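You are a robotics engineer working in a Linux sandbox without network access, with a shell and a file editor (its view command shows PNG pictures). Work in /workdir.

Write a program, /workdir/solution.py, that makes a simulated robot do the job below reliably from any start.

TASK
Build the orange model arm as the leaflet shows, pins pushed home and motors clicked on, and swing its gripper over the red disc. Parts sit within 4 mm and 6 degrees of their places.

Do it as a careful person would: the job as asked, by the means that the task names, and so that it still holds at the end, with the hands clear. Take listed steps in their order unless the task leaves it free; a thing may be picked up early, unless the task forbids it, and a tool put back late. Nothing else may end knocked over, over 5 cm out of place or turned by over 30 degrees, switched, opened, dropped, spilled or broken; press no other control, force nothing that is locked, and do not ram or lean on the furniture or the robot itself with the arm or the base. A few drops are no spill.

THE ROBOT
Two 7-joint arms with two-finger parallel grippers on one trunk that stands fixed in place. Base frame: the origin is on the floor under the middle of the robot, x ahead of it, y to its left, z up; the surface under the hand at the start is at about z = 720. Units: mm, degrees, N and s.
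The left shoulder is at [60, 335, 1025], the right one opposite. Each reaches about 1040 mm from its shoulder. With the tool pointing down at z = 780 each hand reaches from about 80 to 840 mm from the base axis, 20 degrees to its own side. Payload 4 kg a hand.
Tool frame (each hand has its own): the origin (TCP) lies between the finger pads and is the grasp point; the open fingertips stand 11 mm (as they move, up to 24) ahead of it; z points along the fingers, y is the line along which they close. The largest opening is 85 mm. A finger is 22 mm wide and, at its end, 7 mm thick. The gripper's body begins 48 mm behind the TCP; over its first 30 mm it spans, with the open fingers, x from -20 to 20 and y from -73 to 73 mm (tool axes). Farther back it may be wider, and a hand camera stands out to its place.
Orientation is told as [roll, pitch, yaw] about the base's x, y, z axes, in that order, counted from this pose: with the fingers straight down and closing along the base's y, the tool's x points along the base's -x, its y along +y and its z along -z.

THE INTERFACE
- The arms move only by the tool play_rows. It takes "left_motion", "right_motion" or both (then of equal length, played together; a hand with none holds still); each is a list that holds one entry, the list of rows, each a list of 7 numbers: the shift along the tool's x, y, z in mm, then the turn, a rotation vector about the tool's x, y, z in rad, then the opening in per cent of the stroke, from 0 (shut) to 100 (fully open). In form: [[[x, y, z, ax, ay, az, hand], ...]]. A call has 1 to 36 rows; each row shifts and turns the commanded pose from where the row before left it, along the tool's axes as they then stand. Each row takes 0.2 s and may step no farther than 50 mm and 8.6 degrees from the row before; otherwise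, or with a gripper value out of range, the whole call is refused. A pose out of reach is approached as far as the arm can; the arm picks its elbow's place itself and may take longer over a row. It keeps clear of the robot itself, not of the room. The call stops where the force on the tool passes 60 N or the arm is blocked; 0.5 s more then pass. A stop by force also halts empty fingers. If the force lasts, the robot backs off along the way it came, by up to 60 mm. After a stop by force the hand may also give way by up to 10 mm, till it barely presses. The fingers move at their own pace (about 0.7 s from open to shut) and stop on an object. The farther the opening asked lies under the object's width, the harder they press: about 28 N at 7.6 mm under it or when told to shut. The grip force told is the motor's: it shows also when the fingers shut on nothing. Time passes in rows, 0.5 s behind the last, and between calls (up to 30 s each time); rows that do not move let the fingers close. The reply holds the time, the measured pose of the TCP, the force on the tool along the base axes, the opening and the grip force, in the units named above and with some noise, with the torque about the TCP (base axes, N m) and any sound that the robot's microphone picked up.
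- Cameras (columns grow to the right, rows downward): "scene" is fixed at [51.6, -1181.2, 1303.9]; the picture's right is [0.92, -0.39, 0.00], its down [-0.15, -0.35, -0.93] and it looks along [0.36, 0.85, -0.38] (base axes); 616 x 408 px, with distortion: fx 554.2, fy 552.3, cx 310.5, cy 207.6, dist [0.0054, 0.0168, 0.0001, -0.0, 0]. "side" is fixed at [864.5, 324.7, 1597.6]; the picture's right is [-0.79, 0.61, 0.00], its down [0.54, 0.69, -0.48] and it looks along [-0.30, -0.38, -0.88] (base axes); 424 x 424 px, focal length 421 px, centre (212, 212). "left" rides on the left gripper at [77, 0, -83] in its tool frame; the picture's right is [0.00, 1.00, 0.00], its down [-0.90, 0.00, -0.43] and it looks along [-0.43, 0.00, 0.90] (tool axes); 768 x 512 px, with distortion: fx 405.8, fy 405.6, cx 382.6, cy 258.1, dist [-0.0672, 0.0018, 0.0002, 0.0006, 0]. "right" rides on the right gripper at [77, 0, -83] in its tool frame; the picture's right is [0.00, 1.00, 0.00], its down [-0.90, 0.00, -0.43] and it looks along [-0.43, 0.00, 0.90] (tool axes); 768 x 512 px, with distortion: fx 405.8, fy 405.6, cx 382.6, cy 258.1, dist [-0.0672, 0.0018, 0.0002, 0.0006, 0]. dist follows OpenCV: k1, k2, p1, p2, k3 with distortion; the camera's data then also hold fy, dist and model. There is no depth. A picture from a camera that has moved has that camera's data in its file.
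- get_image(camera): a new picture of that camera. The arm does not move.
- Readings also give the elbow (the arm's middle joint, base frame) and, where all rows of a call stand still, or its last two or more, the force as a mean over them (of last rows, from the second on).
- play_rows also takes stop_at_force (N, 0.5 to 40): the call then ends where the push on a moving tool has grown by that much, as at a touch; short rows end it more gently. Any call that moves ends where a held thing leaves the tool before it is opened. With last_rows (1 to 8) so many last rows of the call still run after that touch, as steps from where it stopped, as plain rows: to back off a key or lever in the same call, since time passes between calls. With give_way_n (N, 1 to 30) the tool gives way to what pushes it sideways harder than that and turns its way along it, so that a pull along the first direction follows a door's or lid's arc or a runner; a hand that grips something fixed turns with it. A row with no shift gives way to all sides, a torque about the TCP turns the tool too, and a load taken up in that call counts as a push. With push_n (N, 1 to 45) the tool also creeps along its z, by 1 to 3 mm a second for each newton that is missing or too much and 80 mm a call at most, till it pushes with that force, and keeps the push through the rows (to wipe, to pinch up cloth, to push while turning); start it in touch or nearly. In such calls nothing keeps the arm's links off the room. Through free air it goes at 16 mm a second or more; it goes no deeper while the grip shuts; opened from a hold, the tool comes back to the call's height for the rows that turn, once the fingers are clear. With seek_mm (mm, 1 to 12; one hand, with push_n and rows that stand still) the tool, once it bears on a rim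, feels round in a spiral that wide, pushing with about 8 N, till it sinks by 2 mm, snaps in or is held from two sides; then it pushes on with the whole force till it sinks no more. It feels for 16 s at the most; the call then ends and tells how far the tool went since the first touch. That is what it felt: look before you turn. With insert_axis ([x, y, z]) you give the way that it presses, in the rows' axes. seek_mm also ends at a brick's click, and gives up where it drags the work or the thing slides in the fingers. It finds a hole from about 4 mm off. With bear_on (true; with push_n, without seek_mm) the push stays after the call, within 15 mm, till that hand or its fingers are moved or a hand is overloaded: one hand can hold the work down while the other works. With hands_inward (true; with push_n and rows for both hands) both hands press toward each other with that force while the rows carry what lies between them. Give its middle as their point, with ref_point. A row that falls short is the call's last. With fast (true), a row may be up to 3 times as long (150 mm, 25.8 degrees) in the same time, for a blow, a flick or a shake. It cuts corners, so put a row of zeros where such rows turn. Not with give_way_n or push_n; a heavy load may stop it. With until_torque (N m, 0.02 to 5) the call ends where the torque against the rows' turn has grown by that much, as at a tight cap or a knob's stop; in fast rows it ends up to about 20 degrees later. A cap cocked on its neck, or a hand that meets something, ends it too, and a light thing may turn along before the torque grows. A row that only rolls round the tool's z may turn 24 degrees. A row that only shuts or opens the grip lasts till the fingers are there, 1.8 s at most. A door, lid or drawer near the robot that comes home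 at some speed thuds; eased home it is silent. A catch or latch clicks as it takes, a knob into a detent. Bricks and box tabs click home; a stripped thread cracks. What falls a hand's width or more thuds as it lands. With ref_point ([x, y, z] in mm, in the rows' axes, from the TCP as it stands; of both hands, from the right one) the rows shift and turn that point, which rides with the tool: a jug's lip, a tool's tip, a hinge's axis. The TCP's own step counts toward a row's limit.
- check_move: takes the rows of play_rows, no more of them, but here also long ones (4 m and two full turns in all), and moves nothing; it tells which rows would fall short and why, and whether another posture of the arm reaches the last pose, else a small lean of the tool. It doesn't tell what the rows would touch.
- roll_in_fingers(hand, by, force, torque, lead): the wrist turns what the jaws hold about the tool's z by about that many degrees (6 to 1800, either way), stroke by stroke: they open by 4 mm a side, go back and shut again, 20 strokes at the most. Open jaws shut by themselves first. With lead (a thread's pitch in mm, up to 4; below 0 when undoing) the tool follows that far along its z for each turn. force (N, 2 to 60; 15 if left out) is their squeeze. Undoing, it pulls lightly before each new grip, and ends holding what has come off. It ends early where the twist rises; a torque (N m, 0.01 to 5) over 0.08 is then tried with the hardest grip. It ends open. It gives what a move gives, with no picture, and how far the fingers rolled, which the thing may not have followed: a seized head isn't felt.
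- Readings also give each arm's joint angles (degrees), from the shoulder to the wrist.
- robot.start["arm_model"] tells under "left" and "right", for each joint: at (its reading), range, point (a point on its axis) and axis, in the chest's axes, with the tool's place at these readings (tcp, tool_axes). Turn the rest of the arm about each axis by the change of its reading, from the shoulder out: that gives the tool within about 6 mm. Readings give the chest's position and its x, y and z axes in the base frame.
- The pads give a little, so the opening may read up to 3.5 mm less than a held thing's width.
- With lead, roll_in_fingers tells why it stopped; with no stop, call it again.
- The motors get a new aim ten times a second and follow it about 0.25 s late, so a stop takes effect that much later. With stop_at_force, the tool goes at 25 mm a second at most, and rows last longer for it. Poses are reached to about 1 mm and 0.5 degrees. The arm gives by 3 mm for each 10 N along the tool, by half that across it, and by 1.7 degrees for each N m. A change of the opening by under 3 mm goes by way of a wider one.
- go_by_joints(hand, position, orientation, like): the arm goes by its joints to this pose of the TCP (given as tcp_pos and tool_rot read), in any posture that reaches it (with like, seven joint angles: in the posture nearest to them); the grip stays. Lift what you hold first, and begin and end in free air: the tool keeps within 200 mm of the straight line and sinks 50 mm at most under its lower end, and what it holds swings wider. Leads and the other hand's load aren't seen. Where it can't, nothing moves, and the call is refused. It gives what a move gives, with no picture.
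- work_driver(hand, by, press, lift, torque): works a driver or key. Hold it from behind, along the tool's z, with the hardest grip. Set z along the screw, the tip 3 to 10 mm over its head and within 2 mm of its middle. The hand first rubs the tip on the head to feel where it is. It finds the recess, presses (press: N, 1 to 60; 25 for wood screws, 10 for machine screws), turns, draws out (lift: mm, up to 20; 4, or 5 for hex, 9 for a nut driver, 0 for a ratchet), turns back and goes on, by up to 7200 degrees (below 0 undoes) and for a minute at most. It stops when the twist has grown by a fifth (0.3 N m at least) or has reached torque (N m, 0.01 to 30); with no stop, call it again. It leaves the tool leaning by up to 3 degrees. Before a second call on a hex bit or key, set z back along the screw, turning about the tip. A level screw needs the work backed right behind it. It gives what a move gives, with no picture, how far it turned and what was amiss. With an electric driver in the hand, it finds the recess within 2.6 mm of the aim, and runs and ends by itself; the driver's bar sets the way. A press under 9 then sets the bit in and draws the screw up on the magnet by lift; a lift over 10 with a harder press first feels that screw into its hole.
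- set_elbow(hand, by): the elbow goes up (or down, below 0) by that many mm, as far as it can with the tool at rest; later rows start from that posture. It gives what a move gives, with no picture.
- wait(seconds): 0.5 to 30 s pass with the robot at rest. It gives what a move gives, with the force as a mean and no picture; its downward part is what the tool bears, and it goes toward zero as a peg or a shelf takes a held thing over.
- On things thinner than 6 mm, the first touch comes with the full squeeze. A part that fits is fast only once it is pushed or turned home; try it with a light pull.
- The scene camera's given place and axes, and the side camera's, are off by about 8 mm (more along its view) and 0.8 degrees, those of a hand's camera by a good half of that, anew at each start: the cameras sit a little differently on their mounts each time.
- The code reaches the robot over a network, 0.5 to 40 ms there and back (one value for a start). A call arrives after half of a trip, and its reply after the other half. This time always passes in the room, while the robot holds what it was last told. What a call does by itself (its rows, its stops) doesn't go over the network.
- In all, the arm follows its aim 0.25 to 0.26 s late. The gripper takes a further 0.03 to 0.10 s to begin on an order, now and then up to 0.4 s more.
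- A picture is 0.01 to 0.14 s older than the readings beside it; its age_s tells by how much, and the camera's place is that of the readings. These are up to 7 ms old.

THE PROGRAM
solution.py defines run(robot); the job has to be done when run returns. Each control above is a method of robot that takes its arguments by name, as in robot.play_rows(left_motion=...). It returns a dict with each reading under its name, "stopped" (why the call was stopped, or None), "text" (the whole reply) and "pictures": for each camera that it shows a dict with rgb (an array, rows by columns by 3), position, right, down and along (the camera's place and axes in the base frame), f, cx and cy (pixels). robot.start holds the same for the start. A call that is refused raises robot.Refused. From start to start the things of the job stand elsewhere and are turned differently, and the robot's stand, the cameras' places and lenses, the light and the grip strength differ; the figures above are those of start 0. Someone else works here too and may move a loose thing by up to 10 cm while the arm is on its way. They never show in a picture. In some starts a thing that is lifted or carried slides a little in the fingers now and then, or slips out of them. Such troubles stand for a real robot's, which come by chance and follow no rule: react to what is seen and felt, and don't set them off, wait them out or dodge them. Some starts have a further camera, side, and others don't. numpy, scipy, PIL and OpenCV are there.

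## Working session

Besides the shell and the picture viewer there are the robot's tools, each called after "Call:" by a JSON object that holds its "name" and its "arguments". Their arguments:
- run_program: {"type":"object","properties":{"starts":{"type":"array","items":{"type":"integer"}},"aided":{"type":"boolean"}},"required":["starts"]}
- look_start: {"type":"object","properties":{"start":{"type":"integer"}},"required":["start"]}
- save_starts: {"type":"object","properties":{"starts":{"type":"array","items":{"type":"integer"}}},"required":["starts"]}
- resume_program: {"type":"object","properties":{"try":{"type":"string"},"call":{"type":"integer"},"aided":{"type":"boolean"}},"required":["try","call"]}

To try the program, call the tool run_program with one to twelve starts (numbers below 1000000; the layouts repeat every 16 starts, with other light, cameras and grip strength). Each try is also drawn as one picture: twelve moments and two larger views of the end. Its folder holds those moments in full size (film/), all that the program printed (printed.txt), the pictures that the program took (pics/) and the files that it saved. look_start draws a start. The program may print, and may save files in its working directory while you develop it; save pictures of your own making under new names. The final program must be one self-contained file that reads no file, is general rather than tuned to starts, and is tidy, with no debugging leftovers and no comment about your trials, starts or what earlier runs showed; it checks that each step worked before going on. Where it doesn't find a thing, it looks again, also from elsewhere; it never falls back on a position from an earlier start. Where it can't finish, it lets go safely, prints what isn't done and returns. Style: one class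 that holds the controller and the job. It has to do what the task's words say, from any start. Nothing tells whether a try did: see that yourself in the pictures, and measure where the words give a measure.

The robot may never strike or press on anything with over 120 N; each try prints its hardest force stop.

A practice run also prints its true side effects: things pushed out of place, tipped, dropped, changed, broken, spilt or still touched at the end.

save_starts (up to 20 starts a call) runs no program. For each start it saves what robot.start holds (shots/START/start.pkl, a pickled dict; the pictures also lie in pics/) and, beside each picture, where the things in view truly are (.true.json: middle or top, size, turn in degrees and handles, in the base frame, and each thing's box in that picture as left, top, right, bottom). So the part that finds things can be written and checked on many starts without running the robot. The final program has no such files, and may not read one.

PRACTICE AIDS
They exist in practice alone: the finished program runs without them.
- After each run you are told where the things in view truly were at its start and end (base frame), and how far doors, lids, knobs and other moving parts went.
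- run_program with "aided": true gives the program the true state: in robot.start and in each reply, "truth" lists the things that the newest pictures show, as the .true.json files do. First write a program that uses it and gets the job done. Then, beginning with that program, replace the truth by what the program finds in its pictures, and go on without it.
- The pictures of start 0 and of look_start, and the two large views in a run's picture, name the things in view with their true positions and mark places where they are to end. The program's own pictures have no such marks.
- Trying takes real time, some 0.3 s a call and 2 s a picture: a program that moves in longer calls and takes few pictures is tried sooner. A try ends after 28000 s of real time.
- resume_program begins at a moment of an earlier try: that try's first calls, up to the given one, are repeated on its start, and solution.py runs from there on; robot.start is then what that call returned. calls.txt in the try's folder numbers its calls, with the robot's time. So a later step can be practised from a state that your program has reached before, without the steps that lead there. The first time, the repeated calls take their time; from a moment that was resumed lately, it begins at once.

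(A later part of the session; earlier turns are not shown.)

```bash
cd /workdir && cat src/d_parts.py src/e_kit.py src/f_search.py
```

```text
# ---------------------------------------------------------------- the shapes of the kit and of the hand

def plate_shape():
    screws = [mark(circle(3.8, 10.5, (x, y)), Z) for x in (-45, 185) for y in (-50, 50)]
    return shape([block((-55, 195), (-60, 60), (0, 10), "navy", 1.2), drum(10, (10, 30), "steel", 2.8),
                  drum(6, (10, 24), "steel", 2.3, at=(145, 0))], screws)


def stand_shape():
    rails = [block((x - 1.5, x + 1.5), (102, 131), (14, 19), "steel") for x in (8, 22, 78, 92)]
    return shape([block((-22, 22), (-18, 18), (0, 24), "steel"), block((77, 113), (-17, 17), (0, 68), "steel"),
                  block((22, 77), (-12, 12), (0, 3.5), "steel"), block((42.5, 57.5), (12, 102), (0, 3.5), "steel"),
                  block((3, 97), (102, 131), (0, 14), "steel")] + rails,
                 [window((-11, 11), (-8, 8), 24), window((84, 106), (-10, 10), 68)])


def leaflet_shape():
    return shape([slab([(0, 5), (1.8, 4), (150.3, 261.2), (148.5, 262.2)], (-210, 210), "white"),
                  block((0, 193), (-210, 210), (0, 2), "white")])


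def turret_shape():
    return shape([drum(29, (0, 24), "orange", 0.5), slab(arched((-15, 23), (24, 56), 5.2), (-16, 16), "orange"),
                  block((-46, -24), (-14, 14), (12, 24), "orange", 1.7), drum(4.8, (24, 30), "steel", 1, at=(-33, 0))],
                 [window((-6.6, 14.6), (-7.5, 7.5), 56), bore(5, 4, 43, 16), mark(circle(9), -Z)])


def lower_arm_shape():
    ball = 3.2 * unit([v for v in itertools.product((-1, 0, 1), repeat=3) if any(v)])

    def piece(*stations):
        core = np.array([(x + dx, y, z) for x, z in stations for dx in (-13, 13) for y in (-10.6, 10.6)])
        return solid((core[:, None] + ball).reshape(-1, 3), "orange", False)

    solids, holes = [piece((7, -23.7), (-7, 23.7))], []
    for s in (1, -1):
        solids += [piece((7 * s, -23.7 * s), (7 * s, -34.4 * s)),
                   block((7 * s - 10.2, 7 * s + 10.2), (-6.5, 6.5), sorted((-36 * s, -63.5 * s)), "orange", 1)]
        holes.append(bore(5, 7 * s, -50.5 * s, 6.5))
    return shape(solids, holes)


def forearm_shape():
    pegs = [drum(3, (25.5, 33), "steel", 1, at=(x, 0)) for x in (40, 118)]
    return shape([slab(arched((-20, 20), (0, 36), 6.9, 3.4), (-15.9, 15.9), "orange"),
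                  block((-58, -18), (-14.3, 14.3), (0.5, 16.6), "steel", 2.4),
                  block((17, 141), (-12.2, 12.2), (6, 25.6), "orange", 2.2),
                  block((138.4, 171.8), (-15.9, 15.9), (0.3, 26), "orange"), drum(4.8, (36, 44.5), "steel", 1)] + pegs,
                 [window((144.4, 165.8), (-9.7, 9.7), 26), bore(4.9, 0, 13.3, 15.9)])


def gripper_shape():
    claws = [slab([(2.1 * s, 0), (4.8 * s, 0), (8.9 * s, 22.4), (2.1 * s, 22.4)], (-4.8, 4.8), "black") for s in (-1, 1)]
    return shape([block((-14, 14), (-13, 13), (63, 80), "white", 1.5),
                  block((-10, 10), (-9, 9), (22.4, 64), "white", 1.2)] + claws)


def conduit_shape():
    bend = np.linspace(0, np.pi, 11)
    path = np.r_[[[39, 0, 12.5]], np.c_[39 * np.cos(bend), 0 * bend, 20.2 + 20.4 * np.sin(bend)], [[-39, 0, 12.5]]]
    rings = [apply(pose(p) @ aligned(Z, t), circle(5.4)) for p, t in zip(path, unit(np.gradient(path, axis=0)))]
    return shape([drum(8.8, (0, 12.5), "black", 0.5, at=(x, 0)) for x in (-39, 39)]
                 + [solid(np.vstack(pair), "black", False) for pair in zip(rings, rings[1:])])


def motor_shape(paint):
    return shape([drum(11.9, (11.2, 30.1), paint, 2.2), drum(11.9, (0, 11.2), "steel", 0.5)])


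def pedestal_shape():
    return shape([drum(28.9, (0, 23.7), "black", 0.5), drum(8, (23.7, 46.3), "steel", 3)], [mark(circle(11), -Z)])


def post_shape():
    return shape([drum(15, (0, 15.8), "steel", 0.5), drum(9, (15.8, 60), "steel", 0.5), drum(5, (60, 69), "steel", 1.7)])


def cradle_shape():
    return shape([drum(22.8, (0, 19.7), "steel", 0.5)], [mark(circle(17.5, 19.7), Z), mark(circle(6), -Z)])


def disc_shape():
    return shape([drum(29, (6.6, 18.5), "red", 0.4, 0.4), drum(16, (0, 6.6), "red")])


def pin_shape():
    return shape([drum(10.9, (-16.8, 0), "black", 1, 1.9), drum(4, (0, 31.4), "steel", 2.2)])


def fingertip(opening):
    """How far the fingertips stand ahead of the TCP."""
    return min(24.0, np.sqrt(57.15 ** 2 - (opening / 2 - 4.9) ** 2) - 32)


@functools.lru_cache(maxsize=None)
def hand_shape(opening):
    """Fingers, links, body, camera and wrist in the tool's axes, at a whole number of mm of opening."""
    half, tip = opening / 2, fingertip(opening)
    knuckle = np.interp(opening, (0, 28, 85), (62, 68, 72)), np.interp(opening, (0, 28, 85), (-62, -68, -88))
    links = [(11, [(half, tip), (half + 7, tip), (half + 7, tip - 38), (half, tip - 38)]),
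             (9, [(half + 6, tip - 2), (half + 13.5, tip - 7), (half + 14, tip - 40), (half + 6, tip - 40)]),
             (19.5, [(half + 1, tip - 43), (half + 4, tip - 37), (half + 11, tip - 37), (half + 14, tip - 43),
                     (20, -82), (6, -72)]),
             (13.5, [(half + 8, tip - 41), (half + 27, tip - 41), (half + 31, tip - 47), (knuckle[0], knuckle[1]),
                     (knuckle[0] - 5, knuckle[1] - 8), (30, -92)])]
    fingers = [solid([(x, s * y, z) for y, z in profile for x in (-width, width)], "black")
               for width, profile in links for s in (-1, 1)]
    return shape(fingers + [block((-20, 20), (-42, 42), (-101, -48), "black"), drum(46, (-350, -135), "white"),
                            drum(38, (-135, -98), "black"), block((-54, -28), (-17, 17), (-120, -82), "black"),
                            block((30, 99), (-15, 15), (-120, -84), "black"),
                            block((35, 80), (-45, 45), (-170, -135), "white")])


@functools.lru_cache(maxsize=None)
def hand_body(opening):
    return SimpleNamespace(form=hand_shape(opening), cloud=skin(hand_shape(opening), 4)[0])


# ---------------------------------------------------------------- the kit: how each part rests and is held

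PAINTS = dict(orange=0, red=1, blue=2, navy=2, black=3, steel=4, white=4)
SINGLE = np.eye(4)[None]
ROUND = np.array([turn(Z, a) for a in range(0, 360, 15)])


def halves(axis):
    return np.array([np.eye(4), turn(axis, 180)])


def list_grips(form, cloud, pinches, is_round):
    """Every way to hold a part: the tool's pose in the part's axes, the width, and how poor a hold it is."""
    grips = []
    for spot, closing, width, bites, cost in pinches:
        for roll, degrees in itertools.product((0,) if is_round else (0, 180), range(0, 360, 15)):
            facing = pose(spot) @ aligned(Y, closing) @ turn(Y, degrees) @ turn(Z, roll)
            for bite in bites:
                T = facing @ shift(z=bite - fingertip(width))
                if gap(hand_shape(round(width + 4)), T, cloud, 2) > 1.2:
                    grips.append(SimpleNamespace(pose=T, width=width, cost=cost + (max(bites) - bite) / 6))
    return grips


def part(form, paint, twins=SINGLE, downs=(-Z,), pinches=(), spacing=2.5):
    """A thing with its main paint and the turns that leave it unchanged.

    downs: the sides on which it can lie, the usual one first.
    pinches: spot, closing axis, width, how far the fingertips may reach past the spot, and how poor a hold that is.
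    """
    cloud, paints = skin(form, spacing)
    return SimpleNamespace(form=form, paint=PAINTS[paint], twins=twins, is_round=twins is ROUND, cloud=cloud,
                           paints=np.array([PAINTS[p] for p in paints]), drawn=set(),
                           templates=[np.zeros((len(SIGHTS), *size), kind) for size, kind in (
                               ((40, 3), np.float32), ((40, 3), np.float32), ((12, 3), np.float32), ((12,), np.int32))],
                           rests=[shift(z=(form.points @ down).max()) @ aligned(down, -Z) for down in unit(downs)],
                           grips=list_grips(form, cloud, pinches, twins is ROUND))


def make_kit():
    slant = (0.96, 0, 0.28)
    motor = [((0, 0, 19), Y, 24, (6, 10, 14), 0), ((0, 0, 11), Y, 24, (6, 9), 1)]
    pin = part(pin_shape(), "black", ROUND, [(0.975, 0, 0.22), X, -Z],
               [((0, 0, -7), Y, 22, (4, 7), 0), ((0, 0, -10.5), Y, 22, (4.5, 7.5), 0), ((0, 0, 23), Y, 8, (3,), 2)])
    return {
        "plate": part(plate_shape(), "navy", spacing=4),
        "stand": part(stand_shape(), "steel"),
        "leaflet": part(leaflet_shape(), "white", spacing=10),
        "forearm": part(forearm_shape(), "orange", SINGLE, [-Z, Y, -Y, (0.05, 0.54, 0.84), (0.05, -0.54, 0.84)], [
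            ((0, 0, 20), Y, 32, (8, 14), 0), ((35, 0, 16), Y, 24.4, (6, 10), 0.7), ((80, 0, 16), Y, 24.4, (6, 10), 2),
            ((80, 0, 16), Z, 19.6, (6, 12), 3), ((-40, 0, 9), Y, 28.6, (5,), 3)]),
        "lower arm": part(lower_arm_shape(), "orange", halves(Y), [-Y, Y, (0.97, 0, 0.23), -Z], [
            ((-7, 0, 30), X, 32.4, (6, 9), 0.5), ((-6, 0, 26), Y, 27.6, (8, 14), 0), ((-7, 0, 52), Y, 13, (8, 12), 1),
            ((-7, 0, 52), X, 20.4, (4, 10), 1.5), ((0, 0, 0), slant, 31.1, (4, 9), 0),
            ((-3, 0, 10), slant, 31.1, (4, 9), 0), ((0, 0, 0), Y, 27.6, (6, 11), 0)]),
        "turret": part(turret_shape(), "orange", SINGLE,
                       [-Z, (0, 0.93, 0.37), (0, -0.93, 0.37), (0.98, 0, 0.22), (-0.7, 0, 0.72), Z], [
            ((4, 0, 42), Y, 32, (7, 13), 0), ((4, 0, 42), X, 38, (7, 13), 0.3), ((0, 0, 14), Y, 58, (5, 9), 1),
            ((0, 0, 14), (1, 1, 0), 58, (5, 9), 1), ((0, 0, 14), (1, -1, 0), 58, (5, 9), 1)]),
        "disc": part(disc_shape(), "red", ROUND, [-Z, Z, X], [((0, 0, 12.5), Y, 58, (5, 8), 0)]),
        "blue motor": part(motor_shape("blue"), "blue", ROUND, [-Z, X, Z], motor),
        "pedestal": part(pedestal_shape(), "black", ROUND, [-Z, X, (0.71, 0, 0.7)],
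                         [((0, 0, 13), Y, 58, (5, 9), 0), ((0, 0, 35), Y, 16, (5, 9), 1.5)]),
        "conduit": part(conduit_shape(), "black", halves(Z), [-Z, (0, -0.99, 0.12)], [
            ((0, 0, 40.6), Y, 10.8, (7, 13), 0), ((39, 0, 7), Y, 17.6, (4,), 2.5), ((0, 0, 40.6), Z, 10.8, (2.5,), 3)]),
        "shoulder pin": pin,
        "elbow pin": pin,
        "black motor": part(motor_shape("black"), "black", ROUND, [-Z, X, Z], motor),
        "gripper": part(gripper_shape(), "white", halves(Z), [-Z, (0, -1, -0.1), (-1, 0, -0.1), Z], [
            ((0, 0, 72), X, 28, (4, 6.5), 0), ((0, 0, 72), Y, 26, (4, 6.5), 0), ((0, 0, 76), X, 28, (4, 6.5), 0.7),
            ((0, 0, 76), Y, 26, (4, 6.5), 0.7), ((0, 0, 42), X, 20, (5, 9), 1), ((0, 0, 42), Y, 18, (5, 9), 1)]),
        "cradle": part(cradle_shape(), "steel", ROUND, [-Z, Z, X], [((0, 0, 11), Y, 45.6, (4, 7), 0)]),
        "post": part(post_shape(), "steel", ROUND, [-Z, (0.99, 0, 0.14)], [
            ((0, 0, 45), Y, 18, (6, 12), 0), ((0, 0, 30), Y, 18, (6, 10), 0.5), ((0, 0, 8), Y, 30, (4, 9), 2)])}


def step(name, parent, seat, depth, way=-Z, force=6, clicks=False, proud=0.0):
    """A step of the leaflet: the part's seat on its parent, how deep it goes and which way (in its own axes)."""
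    return SimpleNamespace(name=name, parent=parent, seat=seat, depth=depth, way=way, force=force, clicks=clicks, proud=proud)


STEPS = [step("pedestal", "plate", shift(z=10), 20),
         step("post", "plate", shift(145, 0, 10), 14),
         step("turret", "pedestal", shift(z=23.8), 22.5),
         step("cradle", "post", shift(z=60), 9),
         step("black motor", "turret", shift(-33, 0, 24), 6, clicks=True),
         step("disc", "cradle", shift(z=13.1), 6.6),
         step("lower arm", "turret", shift(-3, 0, 93.6), 26),
         step("shoulder pin", "turret", shift(4, -16, 43) @ turn(X, -90), 24.4, Z, force=4, proud=7),
         step("forearm", "lower arm", shift(-7, 0, 37.6), 26),
         step("blue motor", "forearm", shift(z=36), 8.5, clicks=True),
         step("elbow pin", "forearm", shift(0, -15.9, 13.3) @ turn(X, -90), 24.4, Z, force=4, proud=7),
         step("conduit", "forearm", shift(79, 0, 25.6), 7.4, force=3),
         step("gripper", "forearm", shift(155.1, 0, -37), 63, force=3)]
STEP = {each.name: each for each in STEPS}
RACK = [shift(x, 98, 15.8) @ turn(X, -65) for x in (15, 85)]


# ---------------------------------------------------------------- finding things in pictures

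SIGHTS = np.array([(np.sqrt(1 - z * z) * np.cos(2.39996 * k), np.sqrt(1 - z * z) * np.sin(2.39996 * k), z)
                   for k, z in enumerate(np.linspace(-0.99, 0.99, 100))], np.float32)
UNSEEN = np.array(8 * [0.2] + 5 * [0.4], np.float32)


def ramp(value, low, high):
    return np.clip((value - low) / (high - low), 0, 1)


def paint_layers(image, usual):
    """How well each pixel fits each paint. Glare washes colours out, so pale pixels count a little for them."""
    hue, rich, bright = cv2.split(cv2.cvtColor(image / usual, cv2.COLOR_RGB2HSV))
    dull = ramp(rich * np.minimum(bright, 1), 0.3, 0.18)
    washed = 0.25 * ramp(rich, 0.25, 0.12) * ramp(bright, 1.0, 1.2)
    coloured = [np.maximum(washed, ramp(abs((hue - middle + 180) % 360 - 180), width + 8, width)
                           * ramp(rich, least, least + 0.12) * ramp(bright, 0.15, 0.3))
                for middle, width, least in ((26, 14, 0.22), (352, 12, 0.14), (218, 18, 0.1))]
    return np.dstack(coloured + [dull * ramp(bright, 0.85, 0.6), dull * ramp(bright, 0.3, 0.5)])


def edge_layers(image):
    """How well each pixel lies near an edge in each of eight directions."""
    gx, gy = (cv2.Sobel(image, -1, *order, scale=1 / 8) for order in ((1, 0), (0, 1)))
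    xx, yy, xy = (cv2.transform(product, np.full((1, 3), 1 / 3)) for product in (gx * gx, gy * gy, gx * gy))
    strength, doubled = ramp(np.sqrt(xx + yy), 2.0, 8.0), np.arctan2(2 * xy, xx - yy)
    layers = [cv2.GaussianBlur(cv2.dilate(strength * ramp(np.cos(doubled - k * np.pi / 4), 0.5, 0.9), np.ones((2, 2))),
                               (0, 0), 0.9) for k in range(8)]
    return np.dstack([layers[k] - 0.4 * layers[k - 4] for k in range(8)])


def clues(view, shrink, others):
    """The edge and paint layers of the shrunk picture, and where neither the hands nor known things are in the way."""
    if shrink not in view.levels:
        image = cv2.resize(view.image, None, fx=1 / shrink, fy=1 / shrink, interpolation=cv2.INTER_AREA)
        view.levels[shrink] = np.dstack([edge_layers(image), paint_layers(image, view.light)]).astype(np.float16)
    layers = view.levels[shrink].astype(np.float32)
    free = np.pad(np.ones(np.subtract(layers.shape[:2], 2), np.uint8), 1)
    for form, T, *_ in view.screens + others:
        C = inverse(view.camera) @ T
        for s in form.solids:
            points = apply(C, s.points)
            if points[:, 2].max() > 20:
                rim = cv2.convexHull((pixels(view, points[points[:, 2] > 20]) / shrink).astype(np.int32))
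                cv2.polylines(free, [rim], True, 0, 2)
                if s.paint != "navy":
                    cv2.fillConvexPoly(free, rim, 0)
    layers[free == 0] = UNSEEN
    return layers, free.astype(np.float32)


def templates(thing, sights):
    """Edge points, their directions, painted points and their paints, of a thing as seen from each of the SIGHTS."""
    for sight in set(sights.tolist()) - thing.drawn:
        eye = thing.form.middle + 350 * SIGHTS[sight]
        line = outline(thing.form, eye, thing.form.radius / 15)
        share = np.cumsum(line.weight * (1 + line.rim))
        edge = np.searchsorted(share, (np.arange(40) + 0.5) / 40 * share[-1])
        some = np.arange(0, len(thing.cloud), len(thing.cloud) // 100)
        shown = some[~hidden(thing.form, thing.cloud[some], eye)]
        shown = shown[np.linspace(0, len(shown) - 1, 12).astype(int)]
        for store, value in zip(thing.templates, (line.points[edge], line.along[edge], thing.cloud[shown],
                                                  8 + thing.paints[shown])):
            store[sight] = value
        thing.drawn.add(sight)
    return thing.templates


def look_up(layers, u, v, layer=0):
    rows, columns, depth = np.atleast_3d(layers).shape
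    u, v = np.clip(u, 0, columns - 1).astype(np.int32), np.clip(v, 0, rows - 1).astype(np.int32)
    return layers.ravel()[(v * columns + u) * depth + layer]


def projector(view, shrink):
    """The matrix that takes points of the room to homogeneous pixels of the shrunk picture."""
    lens = np.eye(4)
    lens[:2, :3] = np.c_[np.diag(view.focal), view.centre + 0.5] / shrink
    return lens @ inverse(view.camera)


def likeness(view, shrink, layers, thing, T, spots):
    """How well the picture shows the thing at pose T shifted to each of the spots."""
    P = (projector(view, shrink) @ T).astype(np.float32)
    offsets = (projector(view, shrink)[:3, :3] @ spots.T).astype(np.float32)
    sights = np.argmax(((view.camera[:3, 3] - apply(T, thing.form.middle) - spots) @ T[:3, :3]) @ SIGHTS.T, 1)
    points, along, painted, paint = templates(thing, sights)

    def project(stored, which):
        u, v, depth = np.moveaxis(stored @ P[:3, :3].T + P[:3, 3], 2, 0)[:, sights[which]] + offsets[:, which, None]
        return u / depth, v / depth

    score = look_up(layers, *project(painted, slice(None)), paint[sights]).mean(1)
    good = score > 0.3
    (u, v), (du, dv, dz) = project(points, good), np.moveaxis(along @ P[:3, :3].T, 2, 0)[:, sights[good]]
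    direction = (np.arctan2(du - u * dz, v * dz - dv) * np.float32(8 / np.pi) + 8.5).astype(np.int32) & 7
    score[good] = look_up(layers, u, v, direction).mean(1) * (0.3 + 0.7 * score[good])
    return score * good


def match(views, thing, turns, spots, shrink, others=(), effort=1):
    """Tries a thing in each of the turns, shifted to the most promising of the spots. Gives the likeliest poses."""
    middles = (spots + apply(turns[0], thing.form.middle)).astype(np.float32)
    stacks, weights, promise = [], [], 0
    for view in views:
        layers, free = clues(view, shrink, list(others))
        P = projector(view, shrink).astype(np.float32)
        u, v, depth = P[:3, :3] @ middles.T + P[:3, 3:]
        depth = np.maximum(depth, 50)
        u, v = u / depth, v / depth
        size = int(thing.form.radius * view.focal[0] / np.median(depth).clip(150, 400) / shrink) | 1
        shown, paint, edges = (cv2.blur(layer * free, (k * size, k * size), borderType=cv2.BORDER_CONSTANT) for layer, k in (
            (1, 2), (layers[..., 8 + thing.paint], 1), (np.maximum.reduce(cv2.split(layers)[:8]), 2)))
        shown = np.pad(shown[1:-1, 1:-1], 1)
        weights.append(look_up(shown, u, v) ** 2 * (300 / np.maximum(depth, 300)) ** 2)
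        likely = np.sqrt(np.abs(paint * edges))
        promise += weights[-1] * look_up(likely / (cv2.blur(likely, (5 * size, 5 * size)) + 0.1), u, v)
        stacks.append(layers)
    weights = np.array(weights)
    promise = promise / (weights.sum(0) + 0.05)
    keep = np.argsort(-promise)[:effort * min(30000 // len(turns), 6000)]
    spots, weights = spots[keep], weights[:, keep]
    weights *= weights >= np.maximum(np.sort(weights, 0)[-3:][0], 0.03)
    scores = np.zeros((len(turns), len(spots)))
    for view, layers, weight in zip(views, stacks, weights):
        for row, T in zip(scores, turns if weight.any() else ()):
            row[weight > 0] += weight[weight > 0] * likeness(view, shrink, layers, thing, T, spots[weight > 0])
    scores, best = scores / (weights.sum(0) + 0.05), []
    for k in np.argsort(-scores.ravel())[:150]:
        T = pose(spots[k % len(spots)]) @ turns[k // len(spots)]
        if scores.flat[k] > 0.1 and len(best) < 2 + 2 * effort and all(misfit(thing, T, other) > 6 * shrink for other in best):
            best.append(T)
    return best


def misfit(thing, A, B):
    """How far (mm) the ends of a thing lie apart between two poses, whichever way round it looks the same."""
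    ends = thing.form.middle + np.vstack([np.eye(3), -np.eye(3)]) * thing.form.reach
    if thing.is_round:
        return np.linalg.norm(apply(A, ends[[2, 5]]) - apply(B, ends[[2, 5]]), axis=1).max()
    return min(np.linalg.norm(apply(A, ends) - apply(B @ twin, ends), axis=1).max() for twin in thing.twins)


def rate(views, thing, T, others=()):
    """From 0 to 1, how well the views bear out a thing at pose T, and how much of it they show."""
    scores, shares = [], []
    for view in views:
        line = trace(view, thing.form, T, others)
        if len(line.uv) < 8:
            continue
        offset, strength = find_edges(view, line, 2.5)
        at, along = line.uv + offset[:, None] * line.normal, line.normal[:, ::-1] * (0.5, -0.5)
        askew = np.sqrt(np.mean((sample(view.image, at + along) - sample(view.image, at - along)) ** 2, 1))
        hits = ramp(strength, 1.5, 5) * ramp(abs(offset) / line.zoom, 1.8, 0.8) * ramp(askew / (strength + 1), 0.7, 0.35)
        some = np.arange(0, len(thing.cloud), len(thing.cloud) // 200)
        some = some[~hidden(thing.form, thing.cloud[some], inverse(line.C)[:3, 3])]
        uv = pixels(view, apply(line.C, thing.cloud[some]))
        shown = inside(view, uv) & ~covered(view, apply(T, thing.cloud[some]), others)
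        if shown.any():
            paints = paint_layers(sample(view.image, uv[shown][None]), view.light)[0]
            colour = paints[np.arange(len(paints)), thing.paints[some[shown]]].mean()
            scores.append(np.average(hits, weights=line.weight * (1 + line.rim)) * min(1, 0.25 + colour))
            shares.append(shown.mean())
    shares = np.array(shares) ** 2
    return (np.dot(scores, shares) / (shares.sum() + 0.04), np.sqrt(shares.sum())) if scores else (0.0, 0.0)


def calibrate(views, things, mounts, reach, seen=None):
    """One step of fitting the cameras' mounts and the poses of things that lie on the table, all together.

    things: shape and pose of each. seen: where each view shows the first thing, while the views still disagree.
    Gives the mounts, the poses, and how much higher the table lies.
    """
    hands, blocks, offsets, weights = list(mounts), [], [], []
    for (v, view), (k, (form, T)) in itertools.product(enumerate(views), enumerate(things)):
        P = seen[v] if seen else T
        line = trace(view, form, P, things[:k] + things[k + 1:])
        if len(line.uv) > 8:
            row = edge_equations(view, line, reach)
            by_pose = row.by_shape @ np.kron(np.eye(2), T[:3, :3].T)
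            blocks.append(np.hstack([row.by_camera * (hand == view.hand) for hand in hands] + [by_pose[:, 2:3]]
                                    + [by_pose[:, [0, 1, 5]] * (each == k) for each in range(len(things))]))
            offsets.append(row.offset + row.by_shape @ to_step(inverse(T) @ P))
            weights.append(row.weight / np.sqrt(1 + len(line.uv) / 60))
    information = np.diag(1 / np.array(2 * [5, 5, 5, 0.01, 0.01, 0.01] + [10] + len(things) * [20, 20, 0.2]) ** 2)
    change = robust_step(np.vstack(blocks), np.concatenate(offsets), np.concatenate(weights), information,
                         np.zeros(len(information)), 10 if seen else reach / 2.5)
    poses = [pose(T[:3, 3] + (x, y, change[12]), turn(Z, np.degrees(yaw))[:3, :3] @ T[:3, :3])
             for (_, T), (x, y, yaw) in zip(things, change[13:].reshape(-1, 3))]
    return {hand: mounts[hand] @ from_step(change[6 * k:]) for k, hand in enumerate(hands)}, poses, change[12]
```

```bash
cd /workdir && cat src/g_builder.py src/h_seeing.py
```

```text
# ---------------------------------------------------------------- the job

OTHER = {"left": "right", "right": "left"}
OPEN = 85.0
HOVER = 70.0
ASIDE = -25.0
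FIXTURES = ("plate", "stand", "leaflet")
FOUND = 0.5

# How sure a pose is before a fit: mm along and degrees about three axes.
RESTING = (15, 15, 0.03, 0.03, 0.03, 12)
LEANING = (8, 8, 8, 10, 10, 10)
GRIPPED = (3, 0.3, 3, 1, 6, 1)
SEATED = (1, 1, 0.5, 1, 1, 3)
SWUNG = (3, 3, 1, 1.5, 1.5, 3)


class Stuck(Exception):
    """The job cannot go on."""


def cheapest(costs, judge, bound=np.inf):
    """The best option below the bound, where judge(k) makes option k with a cost of at least costs[k], or None."""
    best = None
    for k in np.argsort(costs):
        if costs[k] >= bound:
            break
        option = judge(k)
        if option and option.cost < bound:
            best, bound = option, option.cost
    return best


def grid(xs, ys, zs):
    return np.stack(np.meshgrid(xs, ys, zs), -1).reshape(-1, 3).astype(float)


def backed(T, distance):
    """A tool pose drawn back along the fingers."""
    return T @ shift(z=-distance)


class Builder:
    """Finds the parts of the model arm, puts them together as the leaflet shows, and swings the arm over the disc."""

    def __init__(self, robot):
        self.robot, self.reading = robot, robot.start
        self.kit = make_kit()
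        self.arms = {hand: measure_arm(robot.start, hand) for hand in SIDE}
        self.aim = {hand: self.tool(hand) for hand in SIDE}
        self.opening = dict.fromkeys(SIDE, OPEN)
        self.mounts = {hand: inverse(self.aim[hand]) @ told_pose(robot.start["pictures"][hand]) for hand in SIDE}
        self.table = 720.0
        self.unknown_height = 265.0
        self.places = {}
        self.held = {}
        self.missing = {}
        self.built = []
        self.unfastened = set()
        self.recent = []
        self.shunned = []
        self.clicks = 0

    # ------------------------------------------------------------ moving

    def tool(self, hand):
        return from_angles(self.reading[hand + "_tcp_pos"], self.reading[hand + "_tool_rot"])

    def width(self, hand):
        return float(np.clip(self.reading[hand + "_grip_width"], 0, OPEN))

    def holder(self, name):
        return next((hand for hand, load in self.held.items() if load.name == name), None)

    def rows(self, hand, poses):
        chain = [self.aim[hand], *poses]
        return {hand + "_motion": [[[*map(float, to_step(inverse(a) @ b)), 100 * self.opening[hand] / OPEN]
                                    for a, b in zip(chain, poses)]]}

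    def play(self, hand, poses, **options):
        """Runs the tool through the poses. False if it was stopped, fell short or lost its load."""
        for first in range(0, len(poses), 36):
            self.reading = self.robot.play_rows(**self.rows(hand, poses[first:first + 36]), **options)
            self.clicks += sum("heard" in line and ("snap" in line or "click" in line)
                               for line in self.reading["text"].splitlines())
            through = not self.reading["stopped"] and "out of reach" not in self.reading["text"]
            self.aim[hand] = poses[first:first + 36][-1] if through and "push_n" not in options else self.tool(hand)
            if hand in self.held and not through and self.width(hand) < self.held[hand].width - 5:
                self.reading = self.robot.wait(seconds=0.7)
            for each in [each for each in self.held if self.width(each) < 2.5]:
                name = self.held.pop(each).name
                print(f"The {name} slipped out of the fingers.")
                self.missing[name], through = np.r_[self.tool(each)[:2, 3], self.table], False
            if not through:
                return False
        return True

    @staticmethod
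    def line(A, B, pace=40.0, long_way=False):
        distance, degrees = apart(A, B)
        count = max(distance / pace, (360 - degrees if long_way else degrees) / 7, 1)
        while True:
            poses = between(A, B, int(np.ceil(count)), long_way)
            if max(apart(a, b)[1] for a, b in zip([A, *poses], poses)) < 8.3:
                return list(poses)
            count *= 1.15

    def move(self, hand, T, pace=20.0, **options):
        return self.play(hand, self.line(self.aim[hand], T, pace), **options)

    def set_fingers(self, hand, opening):
        if abs(opening - self.opening[hand]) > 0.5:
            self.opening[hand] = float(opening)
            self.play(hand, [self.aim[hand]] * 2)

    def creep(self, hand, T, way, stages):
        """Comes up to T along a way, correcting at each stage what friction in the joints has left over."""
        for count, back in enumerate((*stages, 0, 0, 0)):
            now = self.tool(hand)
            error = T[:3, 3] - now[:3, 3]
            if count > len(stages) and np.linalg.norm(np.cross(error, way)) < 0.45 and abs(error @ way) < 1:
                break
            self.aim[hand] = now
            if not self.move(hand, shift(*(-way * back)) @ T, 10, stop_at_force=6):
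                return False
        return True

    def strain(self, hand, poses):
        """What it costs the arm to hold each pose: tilt, joints near their limits, reaching across. inf: out of reach."""
        arm, poses = self.arms[hand], np.asarray(poses)
        flat = poses.reshape(-1, 4, 4)
        cost = np.full(len(flat), np.inf)
        wrist = flat[:, :3, 3] - arm.hand * flat[:, :3, 2]
        tilt, across = angle(flat[:, :3, 2], -Z), -arm.side * wrist[:, 1]
        near = (np.linalg.norm(wrist - arm.shoulder, axis=1) < arm.upper + arm.fore) & (tilt < 125) & (across < 260)
        if near.any():
            bent = postures(arm, flat[near])
            room = (bent.room - abs(np.degrees(SWIVELS) - 25) / 15).max(1)
            room = np.minimum(room, arm.limits[6, 1] - abs(bent.joints[:, USUAL, 6]))
            cost[near] = np.where(room > 3, (tilt[near] / 35) ** 2 + ramp(room, 15, 3) * 3
                                  + ramp(across[near], -150, 260) * 1.5, np.inf)
        return cost.reshape(poses.shape[:-2])

    def scenery(self, *but):
        """Shape and pose of every known thing."""
        poses = {**self.places, **{load.name: self.tool(hand) @ inverse(load.pose) for hand, load in self.held.items()}}
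        return [(self.kit[name].form, T) for name, T in poses.items() if name not in but]

    def obstacles(self, *but):
        """Points on every thing that lies about, and fences where the neighbours' work begins."""
        clouds = [placed(self.kit[name], T) for name, T in self.places.items() if name not in but]
        for xs in ((-420, -440), (500, 520, 560, 600)) if "plate" in self.places else ():
            fence = apply(self.places["plate"], grid(xs, np.arange(-100, 400, 15), np.arange(10, 101, 15)))
            clouds.append(SimpleNamespace(**extent(fence)))
        return clouds

    def height(self, form, T):
        return (form.points @ T[2, :3]).min() + T[2, 3] - self.table - self.unknown_height

    def bodies(self, hand, T):
        """The hand, and its load if it has one, each with its pose when the tool is at T."""
        loads = [self.held[hand]] if hand in self.held else []
        return [(hand_body(2 * round(self.width(hand) / 2)), T)] + [(self.kit[load.name], T @ inverse(load.pose))
                                                                    for load in loads]

    def clearance(self, hand, T, clouds, limit):
        """How far the hand and its load would stay from the clouds and the table."""
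        for body, P in self.bodies(hand, T):
            limit = least_gap(body.form, P, clouds, min(limit, self.height(body.form, P)))
        return limit

    def leg_maker(self, hand, start, goal, margin):
        """A function that gives the poses from A to B if the arm reaches them and keeps the margin, or else None."""
        arm, other = self.arms[hand], OTHER[hand]
        clouds = self.obstacles() + [placed(body, T) for body, T in self.bodies(other, self.tool(other))]
        ends = [(T, min(8, self.clearance(hand, T, clouds, 10) - 1.5)) for T in (start, goal)]
        least = min(1, postures(arm, start).room.max() - 1)

        def clear(T):
            need = min(margin, *(room + margin / 50 * (np.linalg.norm((T - end)[:2, 3]) + apart(T, end)[1])
                                 for end, room in ends))
            return self.clearance(hand, T, clouds, need + 1) > need

        def leg(A, B):
            for long_way in (False, True):
                poses = self.line(A, B, 16 + margin, long_way)
                bent = postures(arm, [A] + poses)
                if bent.room.max(1).min() >= least and abs(np.diff(bent.joints[:, USUAL, 6])).max() < 200:
                    return poses if all(clear(T) for first in (2, 0, 1, 3) for T in poses[::-1][first::4]) else None

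        return leg

    def routes(self, hand, start, goal):
        """Ways from start to goal that keep clear of things: straight; up, across and down; or by random detours."""
        def joined(corners):
            legs = []
            for A, B in zip(corners, corners[1:]):
                legs.append(leg(A, B) if max(apart(A, B)) > 0.01 else [])
                if legs[-1] is None:
                    return []
            return [[T for poses in legs for T in poses + poses[-1:]]]

        leg = self.leg_maker(hand, start, goal, 22)
        yield from joined([start, goal])
        for lift in (0, 30, 60, 100, 150, 210):
            top = max(start[2, 3], goal[2, 3]) + lift
            yield from joined([start, *(shift(z=top - T[2, 3]) @ T for T in (start, goal)), goal])
        random, trees = np.random.default_rng(len(self.shunned)), ([[start]], [[goal]])
        for margin in (22, 14, 9, 9):
            leg = self.leg_maker(hand, start, goal, margin)
            for side in 50 * (0, 1):
                chain, far = trees[side][random.integers(len(trees[side]))], trees[1 - side]
                inward = unit((self.arms[hand].shoulder - chain[-1][:3, 3]) * (1, 1, 0))
                way = random.uniform(30, 130) * (0.4 * inward + 0.4 * Z + random.normal(0, 0.5, 3))
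                turned = between(chain[-1], far[0][0], 8, random.random() < 0.2)[random.integers(8)]
                T = pose(chain[-1][:3, 3] + way, (turned if random.random() < 0.4 else chain[-1])[:3, :3])
                if leg(chain[-1], T):
                    trees[side].append(chain + [T])
                    for rest in [far[0], far[-1], min(far, key=lambda each: sum(apart(each[-1], T)))][:len(far)]:
                        if leg(T, rest[-1]):
                            corners = (chain + [T] + rest[::-1])[::1 - 2 * side]
                            for k in range(len(corners) - 2, 0, -1):
                                if leg(corners[k - 1], corners[k + 1]):
                                    del corners[k]
                            yield from joined(corners)

    def reachable(self, hand, poses):
        try:
            reply = self.robot.check_move(**self.rows(hand, poses[::-(len(poses) // 34 + 1)][::-1]))
        except self.robot.Refused:
            return False
        return not reply.get(hand + " hand would fall short")

    def travel(self, hand, goal):
        """Takes the hand through free air to the goal. False if it doesn't get there or loses its load."""
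        if apart(self.aim[hand], self.tool(hand))[0] > 3:
            self.aim[hand] = self.tool(hand)
        for poses in itertools.islice(self.routes(hand, self.aim[hand], goal), 8):
            if not poses or self.reachable(hand, poses):
                return self.play(hand, poses) and apart(self.tool(hand), goal)[0] < 8
        self.shunned.append((hand, goal))
        return False

    def park(self, hand):
        goal = from_angles((370, 450 * SIDE[hand], self.table + 290), (0, 0, 70 * SIDE[hand]))
        return apart(self.tool(hand), goal)[0] < 30 or self.travel(hand, goal)

    # ------------------------------------------------------------ seeing

    def view_of(self, hand, picture):
        view, other = make_view(picture), OTHER[hand]
        view.hand, view.tool, view.camera = hand, self.tool(hand), self.tool(hand) @ self.mounts[hand]
        view.screens = [(shape(hand_shape(round(self.width(hand))).solids[:8]), view.tool, 0.5),
                        (hand_shape(round(self.width(other))), self.tool(other), 1.5)]
        return view

    def look(self, hand):
        """A new picture. The last few are kept until the model is touched again."""
        self.recent = self.recent[-5:] + [self.view_of(hand, self.robot.get_image(camera=hand)["pictures"][hand])]
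        return self.recent[-1]

    def look_at(self, target, distance, unlike=(), hands=tuple(SIDE), slants=(10, 30), ways=range(0, 360, 30), name=None):
        """A picture of a spot, from a free place that differs from the views given: a list of one view, or of none."""
        eyes = [turn(Z, way) @ turn(Y, slant) @ shift(z=distance) for slant in slants for way in ways]
        poses = np.array([pose(target) @ eye @ turn(X, 180) @ roll @ inverse(CAMERA) for eye in eyes for roll in ROUND[::2]])
        hands = [hand for hand in hands if hand not in self.held]
        clouds, spots, form = self.obstacles(), target + grid(*[(-12, 12)] * 2, (0, 15)), hand_shape(round(OPEN))
        costs = [np.zeros(0)]
        for hand in hands:
            cost = self.strain(hand, poses) + np.array([np.dot(apart(self.aim[hand], T), (1 / 400, 1 / 120)) for T in poses])
            for view in unlike:
                cost += 4 * ramp(angle((poses @ CAMERA)[:, :3, 3] - target, view.camera[:3, 3] - target), 45, 10)
                cost += 3 * (view.hand == hand) * ramp(np.array([apart(view.tool, T)[1] for T in poses]), 90, 20)
            costs.append(cost)
        costs = np.concatenate(costs)

        def judge(k):
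            hand, T = hands[k // len(poses)], poses[k % len(poses)]
            eye = SimpleNamespace(screens=[], camera=T @ CAMERA)
            if min(least_gap(form, T, clouds, 26), self.height(form, T)) > 25:
                return SimpleNamespace(k=k, hand=hand, pose=T,
                                       cost=costs[k] + 8 * covered(eye, spots, self.scenery(name, "plate")).mean())

        for _ in range(3):
            best = cheapest(costs, judge)
            if best is None:
                break
            if self.park(OTHER[best.hand]) and self.travel(best.hand, best.pose):
                self.set_fingers(best.hand, OPEN)
                return [self.look(best.hand)]
            costs[best.k] = np.inf
        return []

    def middle(self, name, T=None):
        return apply(self.places[name] if T is None else T, self.kit[name].form.middle)

    def refine(self, name, views, T, spread, reaches=(6, 4, 2.5, 2, 2), axes=None):
        """Fits a thing to the views from pose T; the spread is along the room's axes, or those given."""
        thing, others = self.kit[name], self.scenery(name)
        frame = inverse(T) @ (pose(self.middle(name, T)) if axes is None else axes)
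        views = best_views(views, apply(T, thing.cloud[::len(thing.cloud) // 20]))
        T = fit(views, thing.form, T, spread, others, reaches, frame)
        score, share = rate(views, thing, T, others)
        return SimpleNamespace(pose=T, score=score, share=share)

    def overlaps(self, name, T):
        """Whether a thing at T would lie deep in the table or in another known thing."""
        cloud = apply(T, self.kit[name].cloud[::5])
        return cloud[:, 2].min() < self.table - 3 or any(gap(form, P, cloud, 0) < -3.5 for form, P in self.scenery(name))

    def settle_on(self, name, views, T):
        """The best fit near T: lying flat, or else leaning on something."""
        best = self.refine(name, views, T, RESTING, (8, 5, 3, 2, 2))
        if 0.15 < best.score < 0.8 and name not in FIXTURES:
            if least_gap(self.kit[name].form, best.pose, self.obstacles(name), 6) < 6:
                leaning = self.refine(name, views, best.pose, LEANING, (12, 10, 8, 6, 4, 2.5, 2, 2))
                if leaning.score > best.score + 0.05:
                    return leaning
        return best

    def search(self, name, views, rests, effort=1):
        """Looks for a thing in the views, lying on the table or the plate in one of the rests."""
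        thing = self.kit[name]
        shrink = 4 if thing.form.radius > 100 else 2
        pitch = 2.0 * shrink
        spots = grid(np.arange(340, 1050 if name == "leaflet" else 980, pitch), np.arange(-750, 700, pitch), [self.table])
        if "plate" in self.places and name != "plate":
            x, y, _ = apply(inverse(self.places["plate"]), spots).T
            spots[:, 2] += 10 * ((abs(x - 70) < 125) & (abs(y) < 60))
            spots = spots[(x > -420) & (x < 560)]
        best = SimpleNamespace(pose=None, score=0.0, share=0.0)
        for rest in rests if views else ():
            rest = shift(*-apply(rest, thing.form.middle)[:2]) @ rest
            radius = np.linalg.norm(apply(rest, thing.form.points)[:, :2], axis=1).max()
            repeats = sum(angle(twin[:3, :3] @ rest[2, :3], rest[2, :3]) < 1 for twin in thing.twins)
            yaws = np.arange(0, 360 / repeats, min(15, np.degrees(1.5 * pitch / radius)))
            if name in FIXTURES:
                yaws = yaws[abs((yaws - heading(X if name == "leaflet" else -Y) + 180) % 360 - 180) < 25]
            for T in match(views, thing, [turn(Z, yaw) @ rest for yaw in yaws], spots, shrink, self.scenery(name), effort):
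                found = self.settle_on(name, views, T)
                if found.score > best.score and found.share > 0.45 and not self.overlaps(name, found.pose):
                    best = found
                if best.score > (0.75 if len(rests) == 1 else 0.82):
                    return best
        return self.polish(name, views, best) if best.score > 0.3 else best

    def polish(self, name, views, found):
        """Starts a fit anew from a little to each side, in case it has caught on a neighbouring edge."""
        along = unit(found.pose[:3, np.argmax(self.kit[name].form.reach * (abs(found.pose[2, :3]) < 0.7))] * (1, 1, 0))
        nudged = [self.refine(name, views, shift(*(5 * sign * way)) @ found.pose, RESTING, (4, 3, 2, 2))
                  for way in (along, np.cross(Z, along)) for sign in (1, -1)]
        return max([found] + nudged, key=lambda each: each.score)

    def recognise(self, name, views, effort=1):
        """The best pose of a part in the views: lying as usual, in the rack if it is a pin, or in any other way."""
        rests, options = self.kit[name].rests, []
        for slot in RACK if "pin" in name else ():
            found = self.refine(name, views, self.places["stand"] @ slot, (3, 3, 1, 4, 4, 4))
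            if found.score > FOUND and not any(
                    other != name and self.kit[other] is self.kit[name] and misfit(self.kit[name], T, found.pose) < 10
                    for other, T in self.places.items()):
                return found
        options.append(self.search(name, views, rests[:1], effort))
        if options[0].score < 0.68 and effort > 1:
            options.append(self.search(name, views, rests[1:], effort))
        return max(options, key=lambda found: found.score)

    def find(self, name):
        """Looks for a missing part from ever new places: around where it was last, then all over the bench."""
        near, views = self.missing[name], []
        tour = sorted(apply(self.places["plate"], grid((-230, 70, 370), (-110, 130), [0])),
                      key=lambda spot: np.linalg.norm(spot - near))
        for target in [near, near] + 2 * tour:
            self.unknown_height = 60.0
            views = views[-4:] + self.look_at(target, 380, views[-4:])
            found = self.recognise(name, views[-2:], 2)
            if found.score > 0.35:
                views += self.look_at(self.middle(name, found.pose), 270, views[-2:], slants=(15, 35))
                found = max(self.settle_on(name, views[-3:], found.pose), self.recognise(name, views[-3:], 2),
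                            key=lambda each: each.score)
            if found.score > FOUND and found.share > 0.9:
                self.places[name], self.unknown_height = found.pose, 0.0
                del self.missing[name]
                return self.check_around(views[-3:], name)
        raise Stuck(f"the {name} was not found")

    def lose(self, name):
        """Notes that a part is not where it was thought to be, and so is nothing that stood on it."""
        for each in [each.name for each in STEPS if each.parent == name and each.name in self.built]:
            self.lose(each)
        self.missing[name] = np.r_[self.middle(name)[:2], self.table]
        self.built = [each for each in self.built if each != name]
        self.unfastened.discard(name)
        del self.places[name]

    def check_around(self, views, but):
        """Follows the loose parts that the views show well, and notes those that are gone."""
        for name in [name for name in self.places if name not in (but, *FIXTURES, *self.built)]:
            score, share = rate(views, self.kit[name], self.places[name], self.scenery(name))
            if share > 0.8 and score < 0.3:
                found = self.refine(name, views, self.places[name], RESTING, (10, 6, 4, 2.5, 2))
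                if found.score > FOUND:
                    self.places[name] = found.pose
                elif found.score < 0.3:
                    self.lose(name)

    def gauge(self, views, names, reaches, seen=None):
        """Fits the mounts of both cameras, the table's height and the named things to the views."""
        for reach in reaches:
            things = [(self.kit[name].form, self.places[name]) for name in names]
            self.mounts, poses, rise = calibrate(views, things, self.mounts, reach, seen)
            self.places.update(zip(names, poses))
            self.table, seen = self.table + rise, None
            for view in views:
                view.camera = view.tool @ self.mounts[view.hand]

    def find_fixture(self, name, views, target, distance, **aspect):
        """Finds the plate, the stand or the leaflet in the last views, taking more of them if need be."""
        for count in range(6):
            found = [self.search(name, [view], self.kit[name].rests, 2) for view in views[-1 if count else 0:]]
            if any(each.score > 0.4 for each in found):
                self.places[name] = max(found, key=lambda each: each.score).pose
                return views
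            views = views + self.look_at(target + 150 * Y * (0, 1, -1)[count % 3], distance, views, **aspect)
        raise Stuck(f"the {name} was not found")

    def tour(self):
        """Finds the plate and the leaflet, then takes pictures of the plate from all sides and of the whole bench."""
        views = [self.view_of(hand, self.robot.start["pictures"][hand]) for hand in SIDE]
        views = self.find_fixture("plate", views, np.array([620, 0, self.table]), 480)
        centre, gauges = self.middle("plate"), []
        views += self.find_fixture("leaflet", [], np.array([880, centre[1], self.table + 100]), 540,
                                   hands=["right"], slants=(45, 55), ways=(165, 180, 195))
        self.unknown_height = 120.0
        for hand, x in (("right", 760), ("right", 450), ("right", None), ("left", None), ("left", 450), ("left", 760)):
            if x:
                views += self.look_at(np.array([x, centre[1] + 300 * SIDE[hand], self.table]), 400, [], [hand], (10, 25, 40))
            else:
                for _ in range(3):
                    gauges += self.look_at(centre, 320, gauges, [hand], (15, 30))
        return views, gauges

    def survey(self, views, gauges):
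        """Gauges both hand cameras on the plate, finds every part, and gauges the cameras again on them all."""
        seen = [self.refine("plate", [view], self.places["plate"], (15, 15, 15, 1.5, 1.5, 3),
                            (24, 16, 10, 6, 4, 2.5, 2)).pose for view in gauges]
        self.gauge(gauges, ["plate"], (2, 4, 3, 2), seen)
        views = views + gauges
        for view in views:
            view.camera = view.tool @ self.mounts[view.hand]
        self.places["leaflet"] = self.refine("leaflet", views, self.places["leaflet"], RESTING, (14, 9, 6, 4, 2.5)).pose
        self.places["leaflet"][2, 3] = self.table
        stand = self.refine("stand", views, self.places["plate"] @ shift(-220, -15), RESTING)
        if stand.score > 0.35:
            self.places["stand"] = stand.pose
        else:
            self.find_fixture("stand", views, stand.pose[:3, 3], 330)
        self.gauge(views, ["plate", "stand"], (4, 2.5))
        for effort, least in ((1, 0.62), (3, FOUND)):
            for name in [name for name in self.kit if name not in self.places]:
                found = self.recognise(name, views, effort)
                if found.score > least:
                    self.places[name] = found.pose
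            self.gauge(views, [name for name in self.places if name != "leaflet"], (2.5, 2))
        self.missing = {name: self.middle("plate") for name in self.kit if name not in self.places}
        self.unknown_height = 0.0
```

```bash
cd /workdir && cat src/i_planning.py
```

```text
    # ------------------------------------------------------------ planning

    def seat(self, step):
        """Where a part belongs. The arm is built swung aside, so that it stands clear of the disc."""
        if step.name == "turret" and step.name not in self.built:
            return pose(self.places[step.parent][:3, 3], self.places["plate"][:3, :3]) @ step.seat @ turn(Z, ASIDE)
        return self.places[step.parent] @ step.seat

    def berth(self, step):
        """Where the hand leaves a part: in its seat, or standing proud of it where the fingers need the room."""
        return self.seat(step) @ shift(*(-step.proud * step.way))

    def stance(self, grip, T, cost, clouds, own, path):
        """Checks a tool pose at a part: room for the shut hand along the path, and for the open one to come or go."""
        shut, room = hand_shape(round(grip.width)), 8.0
        if self.height(shut, T) < 2:
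            return None
        for offset in path:
            room = least_gap(shut, shift(*offset) @ T, clouds, room)
            if room < 1.5:
                return None
        best = None
        for spare, extra in ((20, 0), (13, 0.2), (7, 0.5)):
            opening, free = min(OPEN, grip.width + spare), room
            for back in (0, 10, 22, 45, HOVER):
                if free >= 1.5:
                    free = least_gap(hand_shape(round(opening)), backed(T, back), clouds + [own], free)
            total = cost + extra + 3 * ramp(free, 8, 1.5)
            if free >= 1.5 and (best is None or total < best.cost):
                best = SimpleNamespace(grip=grip, pose=T, opening=opening, cost=total)
            if free == room:
                break
        return best

    def stances(self, hand, name, P, grips, path=(np.zeros(3),), clouds=None):
        """For a part at pose P: a floor for the cost of each grip, and a function that gives a grip's best stance."""
        thing = self.kit[name]
        clouds, own = self.obstacles(name) if clouds is None else clouds, placed(thing, P)
        poses = P @ thing.twins @ np.array([grip.pose for grip in grips])[:, None]
        costs = self.strain(hand, poses)

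        def judge(g, k):
            T = poses[g, k]
            ends = [backed(T, HOVER), shift(*path[-1]) @ T]
            if any(each == hand and max(apart(end, bad)) < 25 for each, bad in self.shunned for end in ends):
                return None
            stance = self.stance(grips[g], T, costs[g, k], clouds, own, path)
            if stance and self.strain(hand, ends).max() < np.inf:
                stance.twin = thing.twins[k]
                return stance

        return costs.min(1), functools.lru_cache(None)(lambda g: cheapest(costs[g], functools.partial(judge, g)))

    def way_in(self, step, P):
        """The shifts by which a part stands off its seat on its way in."""
        return [-back * (P[:3, :3] @ step.way) for back in (0, 8, 18, step.depth + 5, step.depth + 30)]

    @staticmethod
    def shortlist(grips, stances, count):
        """The best few stances, each costed with its grip."""
        floors, best = stances
        floors, found = floors + [grip.cost for grip in grips], []
        for g in np.argsort(floors):
            if np.isinf(floors[g]) or len(found) == count:
                break
            found += [SimpleNamespace(**{**vars(stance), "cost": stance.cost + grips[g].cost})
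                      for stance in [best(g)] if stance]
        return found

    def meeting(self, name, giver, given, taken):
        """Where in the air two hands can both hold a part by these tool poses in its axes."""
        apart_axis = aligned(unit(given[:3, 2] - taken[:3, 2]), -SIDE[giver] * Y)
        centred = shift(*-(given[:3, 3] + taken[:3, 3]) / 2)
        poses = np.array([pose(spot) @ turn(Z, yaw) @ turn(Y, pitch) @ apart_axis @ centred
                          for spot in grid((480, 600), (-80, 80), self.table + np.array((150, 300)))
                          for yaw in (-25, 0, 25) for pitch in range(0, 360, 15)])
        costs = (self.strain(giver, poses @ given) + self.strain(OTHER[giver], poses @ taken)
                 + (poses[:, 2, 3] - self.table) / 300)
        clouds, form = self.obstacles(name), hand_shape(50)

        def judge(k):
            P = poses[k]
            ends = {giver: P @ given, OTHER[giver]: P @ taken}
            bodies = [(self.kit[name].form, P)] + [(form, backed(T, back)) for T in ends.values() for back in (0, HOVER)]
            if (all(min(self.height(body, T), least_gap(body, T, clouds, 31)) > 30 for body, T in bodies)
                    and all(self.strain(hand, backed(T, HOVER)) < np.inf for hand, T in ends.items())):
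                return SimpleNamespace(pose=P, cost=costs[k])

        return cheapest(costs, judge)

    def plan_passing(self, name, giver, picks, puts, bound):
        """The best hand-over that leads from one of the picks to one of the other hand's puts."""
        thing = self.kit[name]
        triples = [(pick, put, twin @ put.grip.pose) for pick in picks for put in puts
                   for twin in thing.twins[::2 if thing.is_round else 1]]
        spreads = np.array([angle(pick.grip.pose[:3, 2], taken[:3, 2]) for pick, _, taken in triples])
        costs = np.array([pick.cost + put.cost for pick, put, _ in triples]) + np.where(
            spreads > 55, 3 + (spreads / 90) ** 2, np.inf)

        def judge(k):
            pick, put, taken = triples[k]
            given, opening, room = pick.grip.pose, min(OPEN, put.grip.width + 16), 8.0
            for giving, taking, backs in ((pick.grip.width, opening, ((0, 0), (0, 15), (0, 40))),
                                          (min(OPEN, pick.grip.width + 12), put.grip.width, ((0, 0), (15, 0), (40, 0)))):
                for giver_back, taker_back in backs:
                    room = gap(hand_shape(round(taking)), inverse(backed(given, giver_back)) @ backed(taken, taker_back),
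                               hand_body(2 * round(giving / 2)).cloud, room)
                    if room < 3:
                        return None
            meeting = self.meeting(name, giver, given, taken)
            return meeting and SimpleNamespace(
                hand=giver, pick=pick, taken=SimpleNamespace(pose=taken, width=put.grip.width), opening=opening,
                meeting=meeting.pose, cost=costs[k] + 2 * ramp(room, 8, 3) + max(meeting.cost - 6, 0) / 4)

        return cheapest(costs, judge, bound)

    def plan(self, name, P, path):
        """How to take a lying part so that it can be brought to pose P: by one hand, or by way of the other."""
        grips, best = self.kit[name].grips, None
        picks = {hand: self.stances(hand, name, self.places[name], grips) for hand in SIDE}
        puts = {hand: self.stances(hand, name, P, grips, path) for hand in SIDE}
        for hand in SIDE:
            def judge(g):
                pick = picks[hand][1](g)
                put = pick and puts[hand][1](g)
                return put and SimpleNamespace(hand=hand, pick=pick, cost=grips[g].cost + pick.cost + put.cost)

            floors = picks[hand][0] + puts[hand][0] + [grip.cost for grip in grips]
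            best = cheapest(floors, judge, best.cost if best else np.inf) or best
        for hand in SIDE if best is None or best.cost > 8 else ():
            best = self.plan_passing(name, hand, self.shortlist(grips, picks[hand], 25),
                                     self.shortlist(grips, puts[OTHER[hand]], 25), best.cost - 2 if best else np.inf) or best
        return best

    def free_spots(self, name, rests):
        """Poses on the table, the best first, where a part would lie well clear of the plate and of everything else."""
        thing, clouds = self.kit[name], self.obstacles(name)
        spots = apply(self.places["plate"], grid(np.arange(-280, 421, 35), np.arange(-210, 141, 35), [0]))
        spots = spots[(spots[:, 0] > 420) & (spots[:, 0] < 740)]
        points = np.vstack([cloud.points[::6, :2] for cloud in clouds])
        room = np.array([np.linalg.norm(points - spot[:2], axis=1).min() for spot in spots]) - thing.form.radius
        reach = np.linalg.norm(spots - self.middle("plate"), axis=1)
        return [pose(spots[k]) @ turn(Z, yaw) @ shift(*-apply(rest, thing.form.middle)[:2]) @ rest
                for k in np.argsort(reach / 12 - np.minimum(room, 60))[:6] if room[k] > -30
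                for rest in rests for yaw in ((0,) if thing.is_round and rest[2, 2] > 0.99 else (0, 90, 180, 270))]

    def in_the_way(self, step):
        """The loose parts that lie where this part has to go."""
        P = self.seat(step)
        return [name for name, T in self.places.items() if name not in (*FIXTURES, *self.built)
                and any(gap(self.kit[step.name].form, shift(*offset) @ P, placed(self.kit[name], T).points, 4) < 4
                        for offset in self.way_in(step, P)) and name != step.name]
```

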